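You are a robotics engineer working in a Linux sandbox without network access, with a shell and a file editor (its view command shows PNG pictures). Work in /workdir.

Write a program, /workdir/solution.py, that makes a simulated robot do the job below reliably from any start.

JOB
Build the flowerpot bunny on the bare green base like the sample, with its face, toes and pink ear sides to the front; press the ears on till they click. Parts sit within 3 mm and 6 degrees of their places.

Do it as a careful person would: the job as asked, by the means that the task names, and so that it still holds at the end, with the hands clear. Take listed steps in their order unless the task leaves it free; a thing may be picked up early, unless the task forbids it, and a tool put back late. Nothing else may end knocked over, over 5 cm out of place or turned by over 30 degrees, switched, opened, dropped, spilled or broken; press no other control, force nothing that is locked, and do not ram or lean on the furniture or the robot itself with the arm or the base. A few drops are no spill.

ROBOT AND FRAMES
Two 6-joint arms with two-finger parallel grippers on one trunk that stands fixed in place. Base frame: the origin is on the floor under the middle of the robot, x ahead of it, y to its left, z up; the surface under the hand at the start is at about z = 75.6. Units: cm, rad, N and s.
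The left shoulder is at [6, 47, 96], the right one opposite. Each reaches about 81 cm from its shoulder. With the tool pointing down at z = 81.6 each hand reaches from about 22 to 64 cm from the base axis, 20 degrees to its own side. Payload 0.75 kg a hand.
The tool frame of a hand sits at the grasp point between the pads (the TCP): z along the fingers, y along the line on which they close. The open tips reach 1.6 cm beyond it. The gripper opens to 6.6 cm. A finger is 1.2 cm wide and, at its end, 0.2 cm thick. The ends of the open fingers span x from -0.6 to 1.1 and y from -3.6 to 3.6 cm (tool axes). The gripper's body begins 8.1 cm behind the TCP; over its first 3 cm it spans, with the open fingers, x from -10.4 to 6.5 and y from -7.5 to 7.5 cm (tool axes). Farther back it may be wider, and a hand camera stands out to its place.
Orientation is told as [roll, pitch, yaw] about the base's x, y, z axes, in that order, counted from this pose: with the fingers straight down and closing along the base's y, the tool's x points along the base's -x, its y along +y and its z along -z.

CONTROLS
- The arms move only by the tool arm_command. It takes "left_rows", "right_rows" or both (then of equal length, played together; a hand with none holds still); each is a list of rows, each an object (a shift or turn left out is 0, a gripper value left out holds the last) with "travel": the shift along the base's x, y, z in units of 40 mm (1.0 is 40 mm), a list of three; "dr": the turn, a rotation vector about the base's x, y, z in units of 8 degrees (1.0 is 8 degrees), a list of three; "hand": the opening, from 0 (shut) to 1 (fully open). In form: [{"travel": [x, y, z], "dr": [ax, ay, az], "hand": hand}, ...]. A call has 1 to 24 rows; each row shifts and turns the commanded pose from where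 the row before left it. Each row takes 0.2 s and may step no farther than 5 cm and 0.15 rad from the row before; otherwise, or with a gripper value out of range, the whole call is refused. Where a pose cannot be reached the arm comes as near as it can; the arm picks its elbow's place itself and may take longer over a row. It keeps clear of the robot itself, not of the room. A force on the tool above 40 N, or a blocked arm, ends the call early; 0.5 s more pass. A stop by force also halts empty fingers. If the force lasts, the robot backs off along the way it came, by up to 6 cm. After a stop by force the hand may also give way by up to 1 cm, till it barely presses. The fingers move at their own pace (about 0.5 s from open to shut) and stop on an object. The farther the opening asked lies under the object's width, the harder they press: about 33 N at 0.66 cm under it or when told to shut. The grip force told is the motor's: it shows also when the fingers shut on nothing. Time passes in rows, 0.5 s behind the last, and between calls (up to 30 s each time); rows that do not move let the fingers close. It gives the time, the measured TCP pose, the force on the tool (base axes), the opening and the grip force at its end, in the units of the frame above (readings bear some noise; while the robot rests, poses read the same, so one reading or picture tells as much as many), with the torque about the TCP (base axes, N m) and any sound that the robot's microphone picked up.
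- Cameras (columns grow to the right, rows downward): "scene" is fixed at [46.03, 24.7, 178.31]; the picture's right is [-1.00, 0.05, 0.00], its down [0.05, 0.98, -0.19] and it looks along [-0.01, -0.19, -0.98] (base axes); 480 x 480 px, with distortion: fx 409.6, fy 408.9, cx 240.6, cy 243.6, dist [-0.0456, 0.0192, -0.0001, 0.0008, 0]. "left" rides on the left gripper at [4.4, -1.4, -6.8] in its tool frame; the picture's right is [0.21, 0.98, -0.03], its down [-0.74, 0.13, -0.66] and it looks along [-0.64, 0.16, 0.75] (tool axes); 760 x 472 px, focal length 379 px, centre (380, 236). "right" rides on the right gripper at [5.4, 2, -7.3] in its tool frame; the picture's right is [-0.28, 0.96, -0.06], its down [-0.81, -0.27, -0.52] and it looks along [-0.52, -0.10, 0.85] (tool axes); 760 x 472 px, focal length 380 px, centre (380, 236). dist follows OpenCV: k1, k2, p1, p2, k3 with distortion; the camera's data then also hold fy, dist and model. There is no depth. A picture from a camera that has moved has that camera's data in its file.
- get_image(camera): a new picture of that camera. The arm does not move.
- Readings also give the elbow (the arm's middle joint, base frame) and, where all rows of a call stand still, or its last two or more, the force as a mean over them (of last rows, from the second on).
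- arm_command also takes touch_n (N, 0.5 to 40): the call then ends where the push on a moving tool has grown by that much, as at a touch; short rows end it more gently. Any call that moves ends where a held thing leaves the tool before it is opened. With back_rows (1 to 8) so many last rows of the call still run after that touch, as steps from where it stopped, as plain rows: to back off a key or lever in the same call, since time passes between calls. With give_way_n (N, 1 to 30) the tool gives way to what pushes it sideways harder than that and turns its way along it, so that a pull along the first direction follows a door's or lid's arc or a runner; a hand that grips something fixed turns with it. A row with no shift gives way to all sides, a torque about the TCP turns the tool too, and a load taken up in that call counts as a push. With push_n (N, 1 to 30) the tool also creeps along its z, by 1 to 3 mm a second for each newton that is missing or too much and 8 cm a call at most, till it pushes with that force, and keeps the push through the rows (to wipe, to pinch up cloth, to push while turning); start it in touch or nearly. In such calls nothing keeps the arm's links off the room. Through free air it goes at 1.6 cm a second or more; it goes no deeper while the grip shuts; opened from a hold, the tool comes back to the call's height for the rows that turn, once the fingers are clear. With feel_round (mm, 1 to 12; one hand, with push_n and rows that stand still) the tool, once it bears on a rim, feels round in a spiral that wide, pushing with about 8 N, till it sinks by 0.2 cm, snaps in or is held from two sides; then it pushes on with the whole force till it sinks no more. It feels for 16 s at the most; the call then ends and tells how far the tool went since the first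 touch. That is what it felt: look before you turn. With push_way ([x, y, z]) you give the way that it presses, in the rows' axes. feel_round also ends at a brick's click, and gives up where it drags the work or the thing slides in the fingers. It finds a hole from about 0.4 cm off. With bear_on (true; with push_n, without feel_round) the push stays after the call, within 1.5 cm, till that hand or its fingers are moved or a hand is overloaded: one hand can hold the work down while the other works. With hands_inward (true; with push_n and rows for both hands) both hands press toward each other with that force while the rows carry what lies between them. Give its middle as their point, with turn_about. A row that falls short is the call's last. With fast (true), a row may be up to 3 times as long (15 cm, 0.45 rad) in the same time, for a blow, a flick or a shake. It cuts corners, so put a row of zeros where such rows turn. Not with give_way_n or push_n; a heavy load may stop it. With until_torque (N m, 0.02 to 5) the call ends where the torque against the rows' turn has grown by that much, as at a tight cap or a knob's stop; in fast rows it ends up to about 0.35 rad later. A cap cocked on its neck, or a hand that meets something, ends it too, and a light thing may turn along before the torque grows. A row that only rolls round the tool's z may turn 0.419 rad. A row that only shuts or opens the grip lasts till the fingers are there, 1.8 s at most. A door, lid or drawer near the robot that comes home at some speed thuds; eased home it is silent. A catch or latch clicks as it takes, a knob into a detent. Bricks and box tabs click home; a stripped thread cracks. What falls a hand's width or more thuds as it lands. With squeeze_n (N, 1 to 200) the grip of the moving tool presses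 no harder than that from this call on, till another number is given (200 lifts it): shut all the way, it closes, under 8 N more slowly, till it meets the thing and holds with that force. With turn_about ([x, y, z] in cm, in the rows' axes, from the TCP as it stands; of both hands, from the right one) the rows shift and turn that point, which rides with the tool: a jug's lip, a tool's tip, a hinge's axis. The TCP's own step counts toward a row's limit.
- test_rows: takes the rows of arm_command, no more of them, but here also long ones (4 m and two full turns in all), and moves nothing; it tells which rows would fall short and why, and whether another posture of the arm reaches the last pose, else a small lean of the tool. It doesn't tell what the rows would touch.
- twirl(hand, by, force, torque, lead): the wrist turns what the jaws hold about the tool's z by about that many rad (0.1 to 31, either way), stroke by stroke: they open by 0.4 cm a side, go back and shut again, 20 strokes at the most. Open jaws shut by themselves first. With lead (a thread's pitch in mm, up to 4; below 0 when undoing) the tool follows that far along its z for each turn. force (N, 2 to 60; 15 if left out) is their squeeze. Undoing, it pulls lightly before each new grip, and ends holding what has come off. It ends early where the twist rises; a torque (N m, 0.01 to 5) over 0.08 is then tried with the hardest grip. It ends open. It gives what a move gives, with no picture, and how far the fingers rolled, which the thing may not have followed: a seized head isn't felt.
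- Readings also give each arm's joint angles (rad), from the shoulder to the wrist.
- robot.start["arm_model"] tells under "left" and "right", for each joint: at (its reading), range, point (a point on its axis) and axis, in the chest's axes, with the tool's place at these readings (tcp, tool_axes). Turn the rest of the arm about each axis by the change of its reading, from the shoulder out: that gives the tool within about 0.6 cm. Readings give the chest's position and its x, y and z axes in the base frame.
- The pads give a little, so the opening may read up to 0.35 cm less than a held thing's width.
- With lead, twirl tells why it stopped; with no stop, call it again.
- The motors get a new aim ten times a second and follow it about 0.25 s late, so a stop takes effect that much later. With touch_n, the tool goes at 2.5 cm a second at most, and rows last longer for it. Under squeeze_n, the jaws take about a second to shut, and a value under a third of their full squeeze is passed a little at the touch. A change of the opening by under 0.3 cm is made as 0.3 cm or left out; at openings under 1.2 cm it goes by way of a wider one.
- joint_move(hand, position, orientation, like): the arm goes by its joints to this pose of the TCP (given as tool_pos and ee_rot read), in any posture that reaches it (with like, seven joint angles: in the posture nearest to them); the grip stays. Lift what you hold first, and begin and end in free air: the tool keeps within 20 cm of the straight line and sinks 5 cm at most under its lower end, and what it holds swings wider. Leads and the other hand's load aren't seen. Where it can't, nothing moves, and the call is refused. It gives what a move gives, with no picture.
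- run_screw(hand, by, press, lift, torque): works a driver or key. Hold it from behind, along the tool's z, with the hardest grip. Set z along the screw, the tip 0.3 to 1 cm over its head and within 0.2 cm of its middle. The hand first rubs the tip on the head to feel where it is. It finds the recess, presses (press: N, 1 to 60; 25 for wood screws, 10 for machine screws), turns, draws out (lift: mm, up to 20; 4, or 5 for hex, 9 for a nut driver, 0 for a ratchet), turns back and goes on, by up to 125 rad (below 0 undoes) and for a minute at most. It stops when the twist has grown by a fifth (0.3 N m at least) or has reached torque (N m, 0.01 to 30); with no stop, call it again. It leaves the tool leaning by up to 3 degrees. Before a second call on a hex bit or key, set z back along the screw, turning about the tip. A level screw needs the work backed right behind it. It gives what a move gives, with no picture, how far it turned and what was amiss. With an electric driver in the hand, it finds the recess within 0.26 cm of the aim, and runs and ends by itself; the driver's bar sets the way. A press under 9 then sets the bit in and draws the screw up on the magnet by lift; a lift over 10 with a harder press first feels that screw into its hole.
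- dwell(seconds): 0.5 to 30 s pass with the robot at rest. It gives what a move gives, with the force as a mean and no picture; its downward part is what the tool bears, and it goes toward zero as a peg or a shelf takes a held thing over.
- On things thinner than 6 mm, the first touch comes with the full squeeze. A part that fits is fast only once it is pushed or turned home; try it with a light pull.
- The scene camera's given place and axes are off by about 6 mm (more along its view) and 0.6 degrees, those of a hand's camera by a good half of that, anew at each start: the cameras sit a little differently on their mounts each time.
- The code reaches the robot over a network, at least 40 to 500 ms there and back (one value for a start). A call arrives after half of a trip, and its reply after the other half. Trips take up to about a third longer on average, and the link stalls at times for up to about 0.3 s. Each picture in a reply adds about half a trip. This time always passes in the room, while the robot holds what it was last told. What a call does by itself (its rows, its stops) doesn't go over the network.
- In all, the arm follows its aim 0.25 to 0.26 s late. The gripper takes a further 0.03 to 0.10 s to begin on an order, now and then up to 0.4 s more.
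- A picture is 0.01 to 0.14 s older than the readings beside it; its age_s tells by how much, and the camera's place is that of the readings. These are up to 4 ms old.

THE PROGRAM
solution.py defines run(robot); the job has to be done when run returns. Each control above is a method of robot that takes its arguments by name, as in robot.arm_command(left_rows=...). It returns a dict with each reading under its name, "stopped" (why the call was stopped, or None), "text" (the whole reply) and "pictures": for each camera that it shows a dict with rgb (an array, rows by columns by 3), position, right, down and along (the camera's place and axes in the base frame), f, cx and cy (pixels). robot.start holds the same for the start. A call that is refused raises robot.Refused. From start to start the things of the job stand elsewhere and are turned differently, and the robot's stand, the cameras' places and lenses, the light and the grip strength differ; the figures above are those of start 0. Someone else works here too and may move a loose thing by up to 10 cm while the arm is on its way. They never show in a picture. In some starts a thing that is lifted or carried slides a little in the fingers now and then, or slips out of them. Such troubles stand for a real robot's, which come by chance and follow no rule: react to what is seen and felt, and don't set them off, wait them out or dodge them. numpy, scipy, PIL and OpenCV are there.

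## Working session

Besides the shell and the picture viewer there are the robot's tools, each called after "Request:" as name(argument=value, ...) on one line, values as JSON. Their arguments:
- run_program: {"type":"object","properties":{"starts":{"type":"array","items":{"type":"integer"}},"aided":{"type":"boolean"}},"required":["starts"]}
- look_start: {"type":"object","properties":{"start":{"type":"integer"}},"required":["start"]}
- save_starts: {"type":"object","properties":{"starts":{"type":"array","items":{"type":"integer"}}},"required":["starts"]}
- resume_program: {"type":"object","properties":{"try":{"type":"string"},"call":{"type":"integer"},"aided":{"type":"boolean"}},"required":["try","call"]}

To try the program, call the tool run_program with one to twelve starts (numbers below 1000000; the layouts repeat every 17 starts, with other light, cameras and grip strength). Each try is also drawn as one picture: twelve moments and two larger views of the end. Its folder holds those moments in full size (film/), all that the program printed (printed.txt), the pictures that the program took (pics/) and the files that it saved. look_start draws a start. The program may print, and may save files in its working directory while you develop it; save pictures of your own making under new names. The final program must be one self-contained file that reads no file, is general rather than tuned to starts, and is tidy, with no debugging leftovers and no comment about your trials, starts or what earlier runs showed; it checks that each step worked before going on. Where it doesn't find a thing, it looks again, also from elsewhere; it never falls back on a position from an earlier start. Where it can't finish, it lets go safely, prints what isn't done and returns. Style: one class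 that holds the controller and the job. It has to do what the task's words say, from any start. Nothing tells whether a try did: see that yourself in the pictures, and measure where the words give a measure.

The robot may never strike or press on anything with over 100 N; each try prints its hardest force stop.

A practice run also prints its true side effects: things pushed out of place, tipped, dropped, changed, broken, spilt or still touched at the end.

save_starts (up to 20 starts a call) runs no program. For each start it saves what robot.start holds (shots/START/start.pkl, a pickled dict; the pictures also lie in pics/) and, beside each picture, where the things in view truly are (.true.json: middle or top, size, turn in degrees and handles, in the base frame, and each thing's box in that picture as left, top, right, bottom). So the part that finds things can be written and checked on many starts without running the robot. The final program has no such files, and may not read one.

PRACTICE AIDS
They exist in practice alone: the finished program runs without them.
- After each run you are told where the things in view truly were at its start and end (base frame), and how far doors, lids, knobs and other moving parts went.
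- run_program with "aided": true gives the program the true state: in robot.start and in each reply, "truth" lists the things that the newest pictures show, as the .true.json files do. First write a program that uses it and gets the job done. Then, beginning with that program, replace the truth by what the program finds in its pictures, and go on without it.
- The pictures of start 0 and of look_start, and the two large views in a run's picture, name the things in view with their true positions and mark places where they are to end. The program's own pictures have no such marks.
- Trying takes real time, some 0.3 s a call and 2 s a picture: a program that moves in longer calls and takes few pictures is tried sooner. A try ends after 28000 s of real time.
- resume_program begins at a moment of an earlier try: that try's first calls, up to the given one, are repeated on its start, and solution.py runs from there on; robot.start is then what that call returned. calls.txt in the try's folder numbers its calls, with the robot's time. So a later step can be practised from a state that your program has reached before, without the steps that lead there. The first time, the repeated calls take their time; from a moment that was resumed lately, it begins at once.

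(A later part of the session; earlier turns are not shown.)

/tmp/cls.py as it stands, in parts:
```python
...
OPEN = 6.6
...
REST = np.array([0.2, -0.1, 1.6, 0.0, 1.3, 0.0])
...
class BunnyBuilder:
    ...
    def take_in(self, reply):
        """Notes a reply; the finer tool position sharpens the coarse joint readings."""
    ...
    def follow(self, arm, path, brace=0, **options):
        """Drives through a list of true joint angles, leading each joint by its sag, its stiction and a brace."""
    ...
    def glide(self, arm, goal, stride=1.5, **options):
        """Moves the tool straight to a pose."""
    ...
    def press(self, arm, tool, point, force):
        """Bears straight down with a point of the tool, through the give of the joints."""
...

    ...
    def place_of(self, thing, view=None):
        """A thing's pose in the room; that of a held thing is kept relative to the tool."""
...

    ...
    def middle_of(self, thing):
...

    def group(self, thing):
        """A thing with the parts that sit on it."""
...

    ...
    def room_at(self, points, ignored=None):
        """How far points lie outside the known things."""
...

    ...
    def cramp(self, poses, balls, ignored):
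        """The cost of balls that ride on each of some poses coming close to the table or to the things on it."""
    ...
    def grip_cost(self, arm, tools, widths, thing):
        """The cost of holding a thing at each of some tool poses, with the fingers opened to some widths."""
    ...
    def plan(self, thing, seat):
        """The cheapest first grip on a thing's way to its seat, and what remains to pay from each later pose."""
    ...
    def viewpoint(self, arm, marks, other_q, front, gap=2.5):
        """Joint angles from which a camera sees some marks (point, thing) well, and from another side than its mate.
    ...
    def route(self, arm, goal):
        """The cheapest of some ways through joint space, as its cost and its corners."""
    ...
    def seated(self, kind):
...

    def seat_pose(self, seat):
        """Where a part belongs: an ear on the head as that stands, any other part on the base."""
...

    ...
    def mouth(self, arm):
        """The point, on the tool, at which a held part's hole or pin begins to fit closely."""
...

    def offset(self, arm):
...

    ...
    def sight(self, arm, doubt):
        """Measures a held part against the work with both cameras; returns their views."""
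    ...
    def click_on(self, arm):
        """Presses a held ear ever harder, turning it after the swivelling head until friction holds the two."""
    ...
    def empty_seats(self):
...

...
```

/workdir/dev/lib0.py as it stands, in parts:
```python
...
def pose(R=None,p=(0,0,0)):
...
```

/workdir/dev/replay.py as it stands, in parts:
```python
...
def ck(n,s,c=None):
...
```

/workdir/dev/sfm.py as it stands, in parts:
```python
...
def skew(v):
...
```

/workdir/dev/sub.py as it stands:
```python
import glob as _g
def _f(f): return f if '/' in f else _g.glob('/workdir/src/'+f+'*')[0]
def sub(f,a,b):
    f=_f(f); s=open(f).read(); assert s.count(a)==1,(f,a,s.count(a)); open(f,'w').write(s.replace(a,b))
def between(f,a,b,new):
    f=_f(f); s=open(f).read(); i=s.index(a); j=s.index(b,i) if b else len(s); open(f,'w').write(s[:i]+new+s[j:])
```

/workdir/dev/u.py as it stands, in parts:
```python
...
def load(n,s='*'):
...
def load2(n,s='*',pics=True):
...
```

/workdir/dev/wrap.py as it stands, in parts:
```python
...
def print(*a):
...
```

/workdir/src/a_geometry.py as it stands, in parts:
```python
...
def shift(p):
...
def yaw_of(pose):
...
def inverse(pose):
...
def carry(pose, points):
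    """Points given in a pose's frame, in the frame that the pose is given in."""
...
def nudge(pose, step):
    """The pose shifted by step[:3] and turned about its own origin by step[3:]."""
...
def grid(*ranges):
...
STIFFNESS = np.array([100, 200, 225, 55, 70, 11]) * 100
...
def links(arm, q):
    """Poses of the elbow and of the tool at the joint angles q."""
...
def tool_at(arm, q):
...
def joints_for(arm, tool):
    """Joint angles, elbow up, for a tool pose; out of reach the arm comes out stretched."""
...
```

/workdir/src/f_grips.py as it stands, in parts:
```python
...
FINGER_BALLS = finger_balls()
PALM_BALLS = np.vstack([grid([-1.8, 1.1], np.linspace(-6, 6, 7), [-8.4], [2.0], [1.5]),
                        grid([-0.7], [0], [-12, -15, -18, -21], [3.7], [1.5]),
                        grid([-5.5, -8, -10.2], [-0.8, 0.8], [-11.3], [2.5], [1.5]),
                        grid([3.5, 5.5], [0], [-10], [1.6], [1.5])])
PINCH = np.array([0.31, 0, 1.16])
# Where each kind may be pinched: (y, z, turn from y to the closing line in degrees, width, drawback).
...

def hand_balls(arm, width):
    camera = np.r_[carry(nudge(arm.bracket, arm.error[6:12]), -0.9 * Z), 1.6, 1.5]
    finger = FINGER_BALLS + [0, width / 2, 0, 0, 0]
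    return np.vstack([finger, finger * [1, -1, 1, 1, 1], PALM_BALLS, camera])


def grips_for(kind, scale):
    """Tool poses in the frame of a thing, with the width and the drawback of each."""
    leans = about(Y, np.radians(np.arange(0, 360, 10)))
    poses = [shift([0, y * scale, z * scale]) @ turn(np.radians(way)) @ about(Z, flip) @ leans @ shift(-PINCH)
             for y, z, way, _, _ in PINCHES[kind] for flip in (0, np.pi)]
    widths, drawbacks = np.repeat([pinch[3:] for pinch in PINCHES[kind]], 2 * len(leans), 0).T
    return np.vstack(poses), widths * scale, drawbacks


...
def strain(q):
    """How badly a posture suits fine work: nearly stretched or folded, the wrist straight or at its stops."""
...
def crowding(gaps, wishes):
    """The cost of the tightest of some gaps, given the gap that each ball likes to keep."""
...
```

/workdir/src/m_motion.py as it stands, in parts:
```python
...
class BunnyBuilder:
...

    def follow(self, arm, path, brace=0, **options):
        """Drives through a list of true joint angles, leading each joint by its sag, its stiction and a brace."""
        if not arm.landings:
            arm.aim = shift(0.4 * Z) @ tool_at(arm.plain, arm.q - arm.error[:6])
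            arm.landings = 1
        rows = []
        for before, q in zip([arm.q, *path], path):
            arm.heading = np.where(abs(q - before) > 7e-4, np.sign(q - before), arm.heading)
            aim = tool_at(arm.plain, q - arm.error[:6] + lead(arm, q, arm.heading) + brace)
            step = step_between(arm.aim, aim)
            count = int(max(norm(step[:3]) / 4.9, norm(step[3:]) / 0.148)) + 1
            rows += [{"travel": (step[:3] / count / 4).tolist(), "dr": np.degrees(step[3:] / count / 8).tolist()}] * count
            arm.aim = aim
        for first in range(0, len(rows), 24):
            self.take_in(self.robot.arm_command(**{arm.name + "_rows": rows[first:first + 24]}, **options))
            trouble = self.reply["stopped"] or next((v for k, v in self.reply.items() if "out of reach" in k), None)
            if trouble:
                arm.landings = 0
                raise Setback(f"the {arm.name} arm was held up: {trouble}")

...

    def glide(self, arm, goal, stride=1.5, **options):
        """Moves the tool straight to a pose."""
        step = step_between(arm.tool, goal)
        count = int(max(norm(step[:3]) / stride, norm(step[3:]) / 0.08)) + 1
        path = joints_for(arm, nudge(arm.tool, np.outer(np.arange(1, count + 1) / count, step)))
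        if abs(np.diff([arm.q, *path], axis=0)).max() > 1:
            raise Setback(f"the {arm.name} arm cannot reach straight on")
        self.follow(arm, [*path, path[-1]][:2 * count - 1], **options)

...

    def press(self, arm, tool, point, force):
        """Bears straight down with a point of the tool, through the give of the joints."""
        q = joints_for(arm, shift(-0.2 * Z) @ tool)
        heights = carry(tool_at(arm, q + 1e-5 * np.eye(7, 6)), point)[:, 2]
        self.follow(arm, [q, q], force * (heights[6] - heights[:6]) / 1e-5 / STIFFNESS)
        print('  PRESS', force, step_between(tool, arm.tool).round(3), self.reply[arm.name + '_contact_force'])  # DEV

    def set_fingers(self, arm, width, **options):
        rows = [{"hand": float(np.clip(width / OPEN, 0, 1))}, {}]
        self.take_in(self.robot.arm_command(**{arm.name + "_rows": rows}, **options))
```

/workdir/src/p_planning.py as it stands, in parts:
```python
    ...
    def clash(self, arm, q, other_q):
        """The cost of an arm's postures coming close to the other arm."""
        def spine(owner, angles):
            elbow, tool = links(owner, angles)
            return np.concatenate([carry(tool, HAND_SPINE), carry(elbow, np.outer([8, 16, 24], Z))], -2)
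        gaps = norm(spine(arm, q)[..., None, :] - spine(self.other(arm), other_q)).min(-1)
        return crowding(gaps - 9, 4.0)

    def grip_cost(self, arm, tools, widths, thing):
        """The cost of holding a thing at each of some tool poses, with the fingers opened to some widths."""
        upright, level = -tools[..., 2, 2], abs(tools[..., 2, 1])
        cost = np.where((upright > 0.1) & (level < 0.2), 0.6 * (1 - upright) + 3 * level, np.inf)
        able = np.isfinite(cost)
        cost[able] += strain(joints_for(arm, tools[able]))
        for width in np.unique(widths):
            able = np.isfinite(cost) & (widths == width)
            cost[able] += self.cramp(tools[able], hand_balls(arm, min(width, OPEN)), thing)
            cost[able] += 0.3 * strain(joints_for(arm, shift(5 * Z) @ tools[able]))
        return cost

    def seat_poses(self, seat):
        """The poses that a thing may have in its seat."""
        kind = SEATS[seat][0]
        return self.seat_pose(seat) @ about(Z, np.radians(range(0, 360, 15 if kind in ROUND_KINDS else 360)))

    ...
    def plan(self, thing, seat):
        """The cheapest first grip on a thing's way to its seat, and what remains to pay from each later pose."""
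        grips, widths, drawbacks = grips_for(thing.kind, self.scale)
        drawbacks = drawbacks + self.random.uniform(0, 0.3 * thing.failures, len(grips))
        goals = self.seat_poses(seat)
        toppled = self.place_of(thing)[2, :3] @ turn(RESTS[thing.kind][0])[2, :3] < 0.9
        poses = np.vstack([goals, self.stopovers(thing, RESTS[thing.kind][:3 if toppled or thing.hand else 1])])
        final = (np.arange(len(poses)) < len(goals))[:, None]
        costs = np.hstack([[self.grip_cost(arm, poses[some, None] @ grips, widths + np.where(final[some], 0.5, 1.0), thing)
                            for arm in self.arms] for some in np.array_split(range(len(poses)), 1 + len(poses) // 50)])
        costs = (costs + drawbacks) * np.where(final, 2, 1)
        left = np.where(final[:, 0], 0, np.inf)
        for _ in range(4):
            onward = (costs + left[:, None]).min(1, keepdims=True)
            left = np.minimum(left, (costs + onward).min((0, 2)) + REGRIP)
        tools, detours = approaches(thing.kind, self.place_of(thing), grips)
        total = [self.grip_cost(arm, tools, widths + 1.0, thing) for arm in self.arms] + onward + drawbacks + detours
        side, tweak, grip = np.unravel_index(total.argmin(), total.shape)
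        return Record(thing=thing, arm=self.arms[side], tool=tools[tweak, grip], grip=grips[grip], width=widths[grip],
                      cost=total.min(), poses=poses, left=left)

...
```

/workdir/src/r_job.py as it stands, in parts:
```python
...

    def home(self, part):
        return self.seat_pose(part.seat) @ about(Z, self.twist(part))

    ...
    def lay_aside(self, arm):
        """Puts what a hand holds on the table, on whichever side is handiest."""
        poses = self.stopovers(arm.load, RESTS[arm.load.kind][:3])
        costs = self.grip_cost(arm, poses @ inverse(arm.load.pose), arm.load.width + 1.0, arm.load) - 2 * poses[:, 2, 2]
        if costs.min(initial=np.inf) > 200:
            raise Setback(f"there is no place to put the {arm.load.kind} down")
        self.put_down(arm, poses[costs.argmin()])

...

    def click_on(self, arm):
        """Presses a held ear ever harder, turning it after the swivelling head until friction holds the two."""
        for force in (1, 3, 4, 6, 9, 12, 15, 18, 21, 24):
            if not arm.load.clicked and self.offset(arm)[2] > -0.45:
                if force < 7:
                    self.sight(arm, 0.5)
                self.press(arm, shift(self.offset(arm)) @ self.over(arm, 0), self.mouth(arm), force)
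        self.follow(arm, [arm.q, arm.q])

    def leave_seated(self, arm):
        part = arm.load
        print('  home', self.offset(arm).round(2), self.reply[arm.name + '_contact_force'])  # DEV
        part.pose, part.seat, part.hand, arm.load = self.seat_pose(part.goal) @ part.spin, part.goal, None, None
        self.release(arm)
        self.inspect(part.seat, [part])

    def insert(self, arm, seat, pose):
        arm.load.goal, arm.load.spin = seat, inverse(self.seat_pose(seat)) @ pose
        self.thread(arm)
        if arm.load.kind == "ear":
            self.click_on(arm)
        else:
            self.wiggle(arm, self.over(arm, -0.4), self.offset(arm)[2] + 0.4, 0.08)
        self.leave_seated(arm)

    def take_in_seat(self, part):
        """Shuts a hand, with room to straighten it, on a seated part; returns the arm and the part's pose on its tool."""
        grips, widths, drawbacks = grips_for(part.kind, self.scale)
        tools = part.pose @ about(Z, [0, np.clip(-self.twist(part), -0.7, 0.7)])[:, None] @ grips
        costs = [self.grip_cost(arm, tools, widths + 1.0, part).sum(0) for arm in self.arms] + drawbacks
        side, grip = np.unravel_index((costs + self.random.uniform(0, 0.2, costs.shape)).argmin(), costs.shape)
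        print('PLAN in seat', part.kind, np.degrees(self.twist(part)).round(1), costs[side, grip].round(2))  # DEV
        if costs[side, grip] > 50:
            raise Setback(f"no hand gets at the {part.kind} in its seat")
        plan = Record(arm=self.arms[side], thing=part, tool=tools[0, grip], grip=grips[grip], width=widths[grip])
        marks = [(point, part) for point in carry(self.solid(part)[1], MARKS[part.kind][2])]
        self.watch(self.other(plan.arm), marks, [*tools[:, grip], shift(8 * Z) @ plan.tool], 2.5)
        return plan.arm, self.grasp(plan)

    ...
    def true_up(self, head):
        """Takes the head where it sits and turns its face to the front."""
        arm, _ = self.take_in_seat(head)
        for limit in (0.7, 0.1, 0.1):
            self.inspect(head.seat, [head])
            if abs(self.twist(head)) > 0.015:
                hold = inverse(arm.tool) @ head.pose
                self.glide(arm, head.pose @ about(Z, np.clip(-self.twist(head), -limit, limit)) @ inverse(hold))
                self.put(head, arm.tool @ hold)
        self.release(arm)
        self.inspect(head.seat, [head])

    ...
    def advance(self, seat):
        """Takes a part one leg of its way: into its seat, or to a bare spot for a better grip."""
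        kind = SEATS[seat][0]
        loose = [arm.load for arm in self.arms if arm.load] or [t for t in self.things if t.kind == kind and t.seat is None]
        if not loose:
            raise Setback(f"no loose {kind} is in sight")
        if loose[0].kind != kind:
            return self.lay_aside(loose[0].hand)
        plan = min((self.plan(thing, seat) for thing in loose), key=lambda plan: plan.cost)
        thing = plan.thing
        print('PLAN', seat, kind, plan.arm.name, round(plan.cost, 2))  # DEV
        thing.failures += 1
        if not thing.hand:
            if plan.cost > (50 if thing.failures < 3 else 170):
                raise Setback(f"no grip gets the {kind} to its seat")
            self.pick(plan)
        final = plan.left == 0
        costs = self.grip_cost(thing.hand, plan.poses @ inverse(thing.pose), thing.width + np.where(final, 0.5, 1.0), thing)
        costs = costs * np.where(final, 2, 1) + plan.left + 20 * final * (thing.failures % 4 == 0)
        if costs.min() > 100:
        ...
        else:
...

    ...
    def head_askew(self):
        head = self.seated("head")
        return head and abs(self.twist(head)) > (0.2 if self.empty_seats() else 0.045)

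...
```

View /workdir/v/a.png

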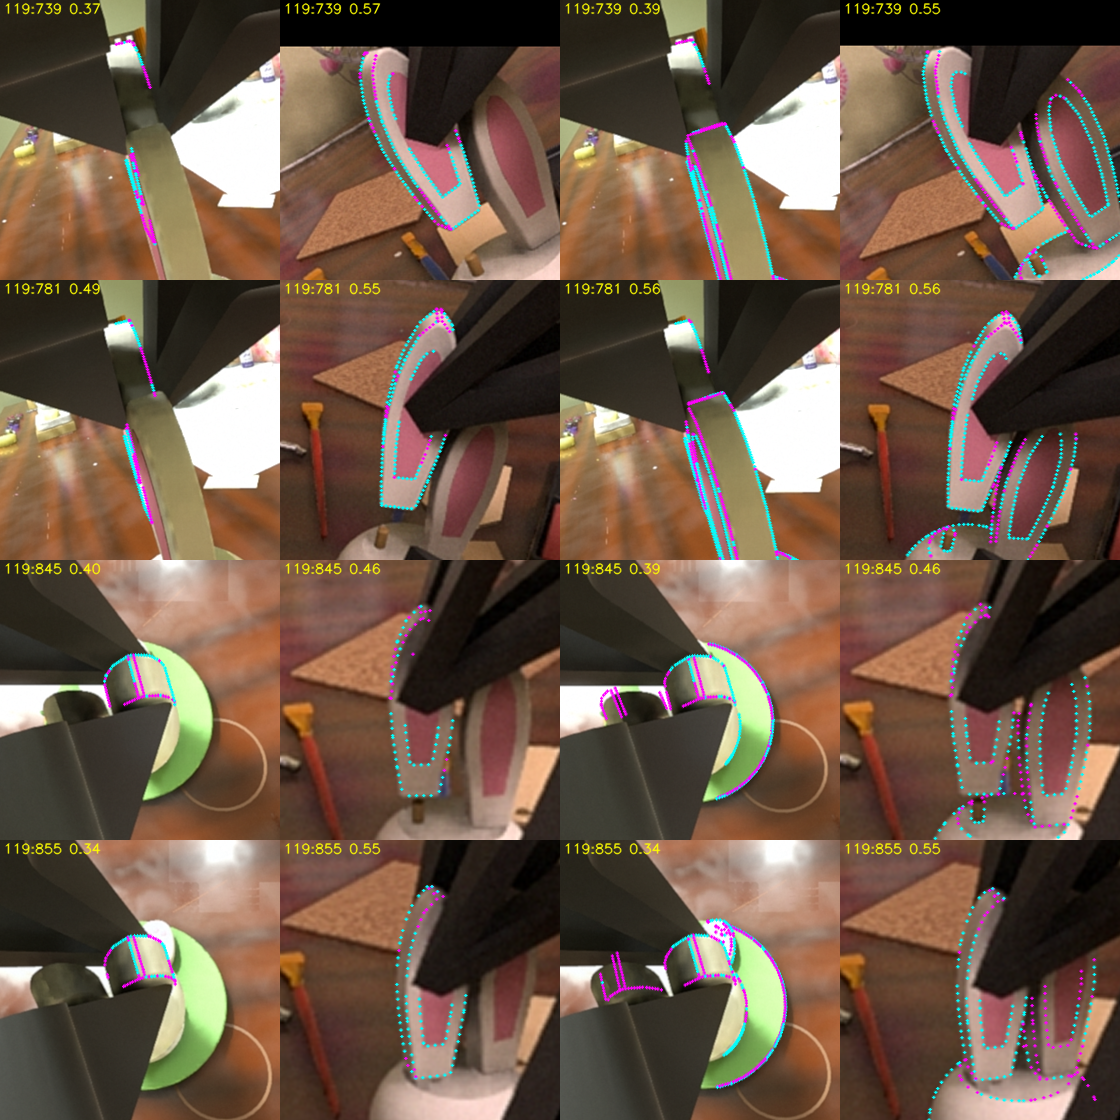

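```bash
cd /workdir; cat > /tmp/c.py <<'E'
exec(open('/workdir/dev/env.py').read()); exec(open('/workdir/dev/replay.py').read())
L=load2(24,119,False); b=ck(24,119,698); a=b.arms[1]
for i in range(708,720):
    r=L[i-680][2]
    if L[i-680][0]=='get_image': continue
    b.take_in(r); B=hand_balls(a,a.width); C=carry(a.tool,B[:,:3]); g=b.room_at(C)-B[:,3]; g[:60]=99; k=g.argmin(); h=C[:,2]-B[:,3]-b.table; h[:60]=99; j=h.argmin()
    E=carry(links(a,a.q)[0],np.outer(np.arange(0,31,3),Z))
    print(i,r['right_tool_pos'],r['right_contact_force'],'gap',g[k].round(1),B[k,:3],C[k].round(1),'table',h[j].round(1),B[j,:3],C[j].round(1),'forearm',b.room_at(E).round(1)[5:],[t['centre'] for t in r['truth'] if 'sample' in t['name']])
print(a.tool, E[-4:])
E
OMP_NUM_THREADS=1 python3 /tmp/c.py; sed -n '/^def links/,/^def tool_at/p;/^def lead/,$p' src/a_geometry.py; ls runs/024_start119/film
```

```text
709 [48.02, -12.47, 84.41] [-8.2, -3.4, 2.7] gap 1.9 [ -0.7   0.  -15. ] [ 50.1 -24.9  93.1] table 6.9 [ 5.236  1.739 -7.624] [ 47.6 -22.4  84.1] forearm [10.   8.1  6.2  4.4  4.1  6.3] [[44.6, -31.5, 84.9]]
711 [48.41, -12.3, 80.52] [-5.8, -3.0, 4.9] gap 1.9 [  5.5   0.  -10. ] [ 50.4 -23.7  81.2] table 2.9 [ 5.236  1.739 -7.624] [ 48.2 -22.2  80.2] forearm [6.6 4.6 2.6 2.7 4.8 6.5] [[44.6, -31.5, 84.9]]
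712 [48.31, -12.33, 80.41] [6.3, 2.8, 1.9] gap 1.8 [  5.5   0.  -10. ] [ 50.3 -23.8  81.2] table 2.9 [ 5.236  1.739 -7.624] [ 48.  -22.2  80.1] forearm [6.6 4.6 2.6 2.6 4.7 6.5] [[44.6, -31.6, 84.9]]
713 [48.31, -12.34, 80.4] [6.3, 2.7, 2.5] gap 1.8 [  5.5   0.  -10. ] [ 50.3 -23.8  81.1] table 2.8 [ 5.236  1.739 -7.624] [ 48.  -22.2  80.1] forearm [6.6 4.6 2.6 2.6 4.7 6.4] [[44.5, -31.6, 84.9]]
714 [48.08, -12.38, 80.4] [-4.6, -0.8, 4.8] gap 1.8 [  5.5   0.  -10. ] [ 50.2 -23.8  81.2] table 2.9 [ 5.236  1.739 -7.624] [ 47.8 -22.3  80.2] forearm [6.6 4.6 2.6 2.6 4.7 6.4] [[44.5, -31.6, 84.9]]
715 [48.42, -12.25, 80.06] [-5.1, -1.6, 6.7] gap 1.5 [  5.5   0.  -10. ] [ 50.5 -23.7  80.8] table 2.5 [ 5.236  1.739 -7.624] [ 48.2 -22.1  79.8] forearm [6.3 4.3 2.3 2.8 4.9 6.5] [[44.5, -31.6, 84.9]]
716 [48.5, -12.17, 80.02] [-3.9, -0.1, 5.2] gap 1.4 [ 5.236  1.739 -7.624] [ 48.3 -22.   79.7] table 2.4 [ 5.236  1.739 -7.624] [ 48.3 -22.   79.7] forearm [6.2 4.2 2.2 2.8 4.9 6.5] [[44.5, -31.6, 84.9]]
717 [48.5, -12.18, 83.93] [8.0, 3.6, -5.2] gap 2.1 [ -0.7   0.  -15. ] [ 50.8 -24.6  92.5] table 6.3 [ 5.236  1.739 -7.624] [ 48.2 -22.1  83.6] forearm [9.2 7.4 5.6 3.7 4.8 7.1] [[44.5, -31.6, 84.9]]
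718 [48.34, -12.25, 83.87] [9.0, 4.1, -4.4] gap 2.1 [ -0.7   0.  -15. ] [ 50.7 -24.7  92.5] table 6.3 [ 5.236  1.739 -7.624] [ 48.1 -22.2  83.5] forearm [9.2 7.4 5.5 3.7 4.8 7. ] [[44.5, -31.6, 84.9]]
[[  0.156  -0.955  -0.252  47.043]
 [ -0.503  -0.296   0.812 -12.857]
 [ -0.85   -0.     -0.526  83.966]
 [  0.      0.      0.      1.   ]] [[ 45.406 -31.634  99.969]
 [ 47.626 -30.782  98.14 ]
 [ 49.846 -29.931  96.311]
 [ 52.067 -29.079  94.482]]
def links(arm, q):
    """Poses of the elbow and of the tool at the joint angles q."""
    q = np.moveaxis(q, -1, 0)
    elbow = arm.root @ about(Z, -arm.side * q[0]) @ about(Y, q[1]) @ shift(UPPER_ARM) @ about(Y, q[2])
    wrist = elbow @ shift(FOREARM * Z) @ about(Z, -arm.side * q[3]) @ about(Y, q[4]) @ about(Z, -arm.side * q[5])
    return elbow, wrist @ shift(HAND * Z)


def tool_at(arm, q):
def lead(arm, q, heading):
    """How far each joint's command has to run ahead of it, against the arm's weight and the joint's friction."""
    elbow, tool = links(arm, q + 1e-5 * np.eye(7, 6))
    height = 0.35 * elbow[:, 2, 3] + 0.6 * carry(tool, -HAND * Z)[:, 2] + 0.3 * tool[:, 2, 3]
    load = (height[:6] - height[6]) / 1e-5
    return SAG * load + (STICTION + LOADED_STICTION * abs(load)) * heading
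00_605s.png
01_678s.png
02_755s.png
03_801s.png
04_926s.png
05_1036s.png
06_1154s.png
07_1280s.png
08_1425s.png
09_1500s.png
10_1664s.png
11_1756s.png
```

```bash
cd /workdir; cat > /tmp/e.py <<'E'
exec(open('/workdir/dev/sub.py').read())
sub('f_','PINCH = np.array','FOREARM_BALLS = grid([0], [0], np.arange(9, 31, 3), [3.4], [2.0])\nPINCH = np.array')
between('f_','def hand_balls','def grips_for','''def hand_balls(arm, *widths):
    """The balls of a hand with its fingers at each of some openings."""
    camera = np.r_[carry(nudge(arm.bracket, arm.error[6:12]), -0.9 * Z), 1.6, 1.5]
    finger = np.vstack([FINGER_BALLS + [0, min(width, OPEN) / 2, 0, 0, 0] for width in widths])
    return np.vstack([finger, finger * [1, -1, 1, 1, 1], PALM_BALLS, camera])


''')
between('p_','    def grip_cost','    def seat_poses','''    def grip_cost(self, arm, tools, widths, thing, play=1.0):
        """The cost of holding a thing at each of some tool poses, across some widths, and of opening by some play."""
        upright, level = -tools[..., 2, 2], abs(tools[..., 2, 1])
        cost = np.where((upright > 0.1) & (level < 0.2), 0.6 * (1 - upright) + 3 * level, np.inf)
        able = np.isfinite(cost)
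        cost[able] += strain(joints_for(arm, tools[able]))
        for width, extra in grid(np.unique(widths), np.unique(play)):
            able = np.isfinite(cost) & (widths == width) & (play == extra)
            cost[able] += self.cramp(tools[able], hand_balls(arm, width + extra, *[width] * int(width < 1.2)), thing)
            cost[able] += self.cramp(links(arm, joints_for(arm, tools[able]))[0], FOREARM_BALLS, thing)
            cost[able] += 0.3 * strain(joints_for(arm, shift(5 * Z) @ tools[able]))
        return cost

''')
sub('p_','@ grips, widths + np.where(final[some], 0.5, 1.0), thing)','@ grips, widths, thing, np.where(final[some], 0.5, 1.0))')
sub('p_','self.grip_cost(arm, tools, widths + 1.0, thing)','self.grip_cost(arm, tools, widths, thing)')
sub('r_','arm.load.width + 1.0, arm.load)','arm.load.width, arm.load)')
sub('r_','tools, widths + 1.0, part)','tools, widths, part)')
sub('r_','thing.width + np.where(final, 0.5, 1.0), thing)','thing.width, thing, np.where(final, 0.5, 1.0))')
sub('p_','''"""The cost of an arm's postures coming close to the other arm."""''','''"""The cost of an arm's postures coming close to the other arm, or its forearm to the things."""''')
sub('p_','return crowding(gaps - 9, 4.0)','return crowding(gaps - 9, 4.0) + self.cramp(links(arm, q)[0], FOREARM_BALLS, None)')
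sub('m_','def follow(self, arm, path, brace=0, **options):','def follow(self, arm, path, brace=0, heading=None):')
sub('m_','''            arm.heading = np.where(abs(q - before) > 7e-4, np.sign(q - before), arm.heading)
''','''            moving = abs(q - before) > 7e-4
            arm.heading = np.where(moving, np.sign(q - before), arm.heading) if heading is None else heading
''')
sub('m_','rows[first:first + 24]}, **options))','rows[first:first + 24]}))')
sub('m_','def glide(self, arm, goal, stride=1.5, **options):','def glide(self, arm, goal, stride=1.5):')
sub('m_','[:2 * count - 1], **options)','[:2 * count - 1])')
between('m_','    def press(self','    def set_fingers','''    def bear(self, arm, q, point, force, aside):
        """Keeps a posture, held by its stiction, while a tool point bears down and the wrist alone shifts it aside."""
        places = carry(tool_at(arm, q + 1e-5 * np.eye(7, 6)), point)
        slopes = (places[:6] - places[6]) / 1e-5
        brace = -force * slopes[:, 2] / STIFFNESS
        brace[3:5] += np.linalg.lstsq(slopes[3:5].T, aside, rcond=0.1)[0]
        self.follow(arm, [q, q], brace, heading=np.eye(6)[1] * (force > 0))
        print('  BEAR', force, np.round(aside, 3), (carry(arm.tool, point) - places[6]).round(3), self.reply[arm.name + '_contact_force'])  # DEV

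''')
between('r_','    def click_on','    def leave_seated','''    def click_on(self, arm):
        """Swivels the head by its peg into line with a held ear, and presses ever harder till the ear clicks."""
        ear, q, aside = arm.load, arm.q, np.zeros(3)

        def twist():
            self.sight(arm, 0.5)
            return yaw_of(inverse(self.seat_pose(ear.goal)) @ self.place_of(ear))

        for attempt in range(14):
            angle = twist()
            if abs(angle) < 0.02 + 0.002 * attempt:
                self.bear(arm, q, self.mouth(arm), 4, aside)
                if ear.clicked or abs(twist()) < 0.04 + 0.002 * attempt:
                    break
                angle = 0
            lever = self.seat_pose(ear.goal)[:3, 3] - self.seated("head").pose[:3, 3]
            aside = aside + np.cross(Z, lever) * np.clip(0.7 * angle + 0.012 * np.sign(angle), -0.08, 0.08)
            self.bear(arm, q, self.mouth(arm), 0, aside)
        for force in (7, 10, 13, 16, 20, 24, 28):
            if not ear.clicked and self.offset(arm)[2] > -0.45:
                self.bear(arm, q, self.mouth(arm), force, aside)
        self.bear(arm, arm.q, PINCH, 0, 0 * aside)

''')
E
python3 /tmp/e.py; python3 dev/mk.py; cat dev/score.py; cat > /tmp/c.py <<'E'
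exec(open('/workdir/dev/env.py').read()); exec(open('/workdir/dev/replay.py').read())
b=ck(24,119,719); t=[t for t in b.things if t.kind=='ear' and t.seat is None][0]; p=b.plan(t,7); print(p.cost,p.width,np.degrees(np.arccos(-p.tool[2,2]))); print(b.route(b.arms[0],REST+.3)[0]); print(b.viewpoint(b.arms[0],[(b.middle_of(t),t)],[REST],2*X,7))
E
OMP_NUM_THREADS=1 python3 /tmp/c.py
```

```text
# final truth of aided runs relative to the base
exec(open('dev/env.py').read())
for d in sorted(glob.glob('runs/%03d_start*'%int(sys.argv[1]))):
    s=int(d.split('start')[1]); L=load2(int(sys.argv[1]),s,False); o=[]
    for n,k,r in L[::-1]:
        T=[t for t in r.get('truth') or [] if t['name'] in NAMES]; B=[t for t in T if NAMES[t['name']]=='base']
        if B and n=='get_image': break
    F=inverse(shift([*B[0]['centre'][:2],B[0]['foot_top_z'][0]])@about(Z,np.radians(B[0]['yaw']))); sc=(B[0]['foot_top_z'][1]-B[0]['foot_top_z'][0])/9.234
    for kind,at in SEATS:
        c=[(carry(F,[*t['centre'][:2],t['foot_top_z'][0]])-np.array(at)*sc,t) for t in T if NAMES[t['name']]==kind]
        if not c: o.append(kind+'?'); continue
        e,t=min(c,key=lambda a:norm(a[0])); o.append('%s %.2f/%d'%(kind[:3],norm(e),t.get('tilt',0))+('' if kind in ROUND_KINDS else '/y%d'%((t['yaw']-B[0]['yaw']+180)%360-180)))
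    print(s,*o)
3.101472639742248 0.9169200446056021 49.99717948268298
2.0272809811773285
  viewpoint 2.23 dist 17 dip 23 front -0.39
[ 1.158  0.918  1.001 -0.911  0.775 -2.48 ]
```

```bash
cd /workdir; cat > /tmp/e.py <<'E'
exec(open('/workdir/dev/sub.py').read())
sub('r_','''    def home(self, part):''','''    def skew(self, part):
        """The turn that is to be taken out of a part for it and its ears, if any, to face the front best."""
        twists = [0] + [self.twist(ear) for ear in self.group(part)[1:]]
        return self.twist(part) + (min(twists) + max(twists)) / 2

    def home(self, part):''')
sub('r_','np.clip(-self.twist(part), -0.7, 0.7)','np.clip(-self.skew(part), -0.7, 0.7)')
sub('r_','if abs(self.twist(head)) > 0.015:','if abs(self.skew(head)) > 0.015:')
sub('r_','np.clip(-self.twist(head), -limit, limit)','np.clip(-self.skew(head), -limit, limit)')
sub('r_','abs(self.twist(head)) > (0.2 if self.empty_seats() else 0.045)','abs(self.skew(head)) > (0.2 if self.empty_seats() else 0.04)')
E
python3 /tmp/e.py; python3 dev/mk.py
```

```text
(no output)
```

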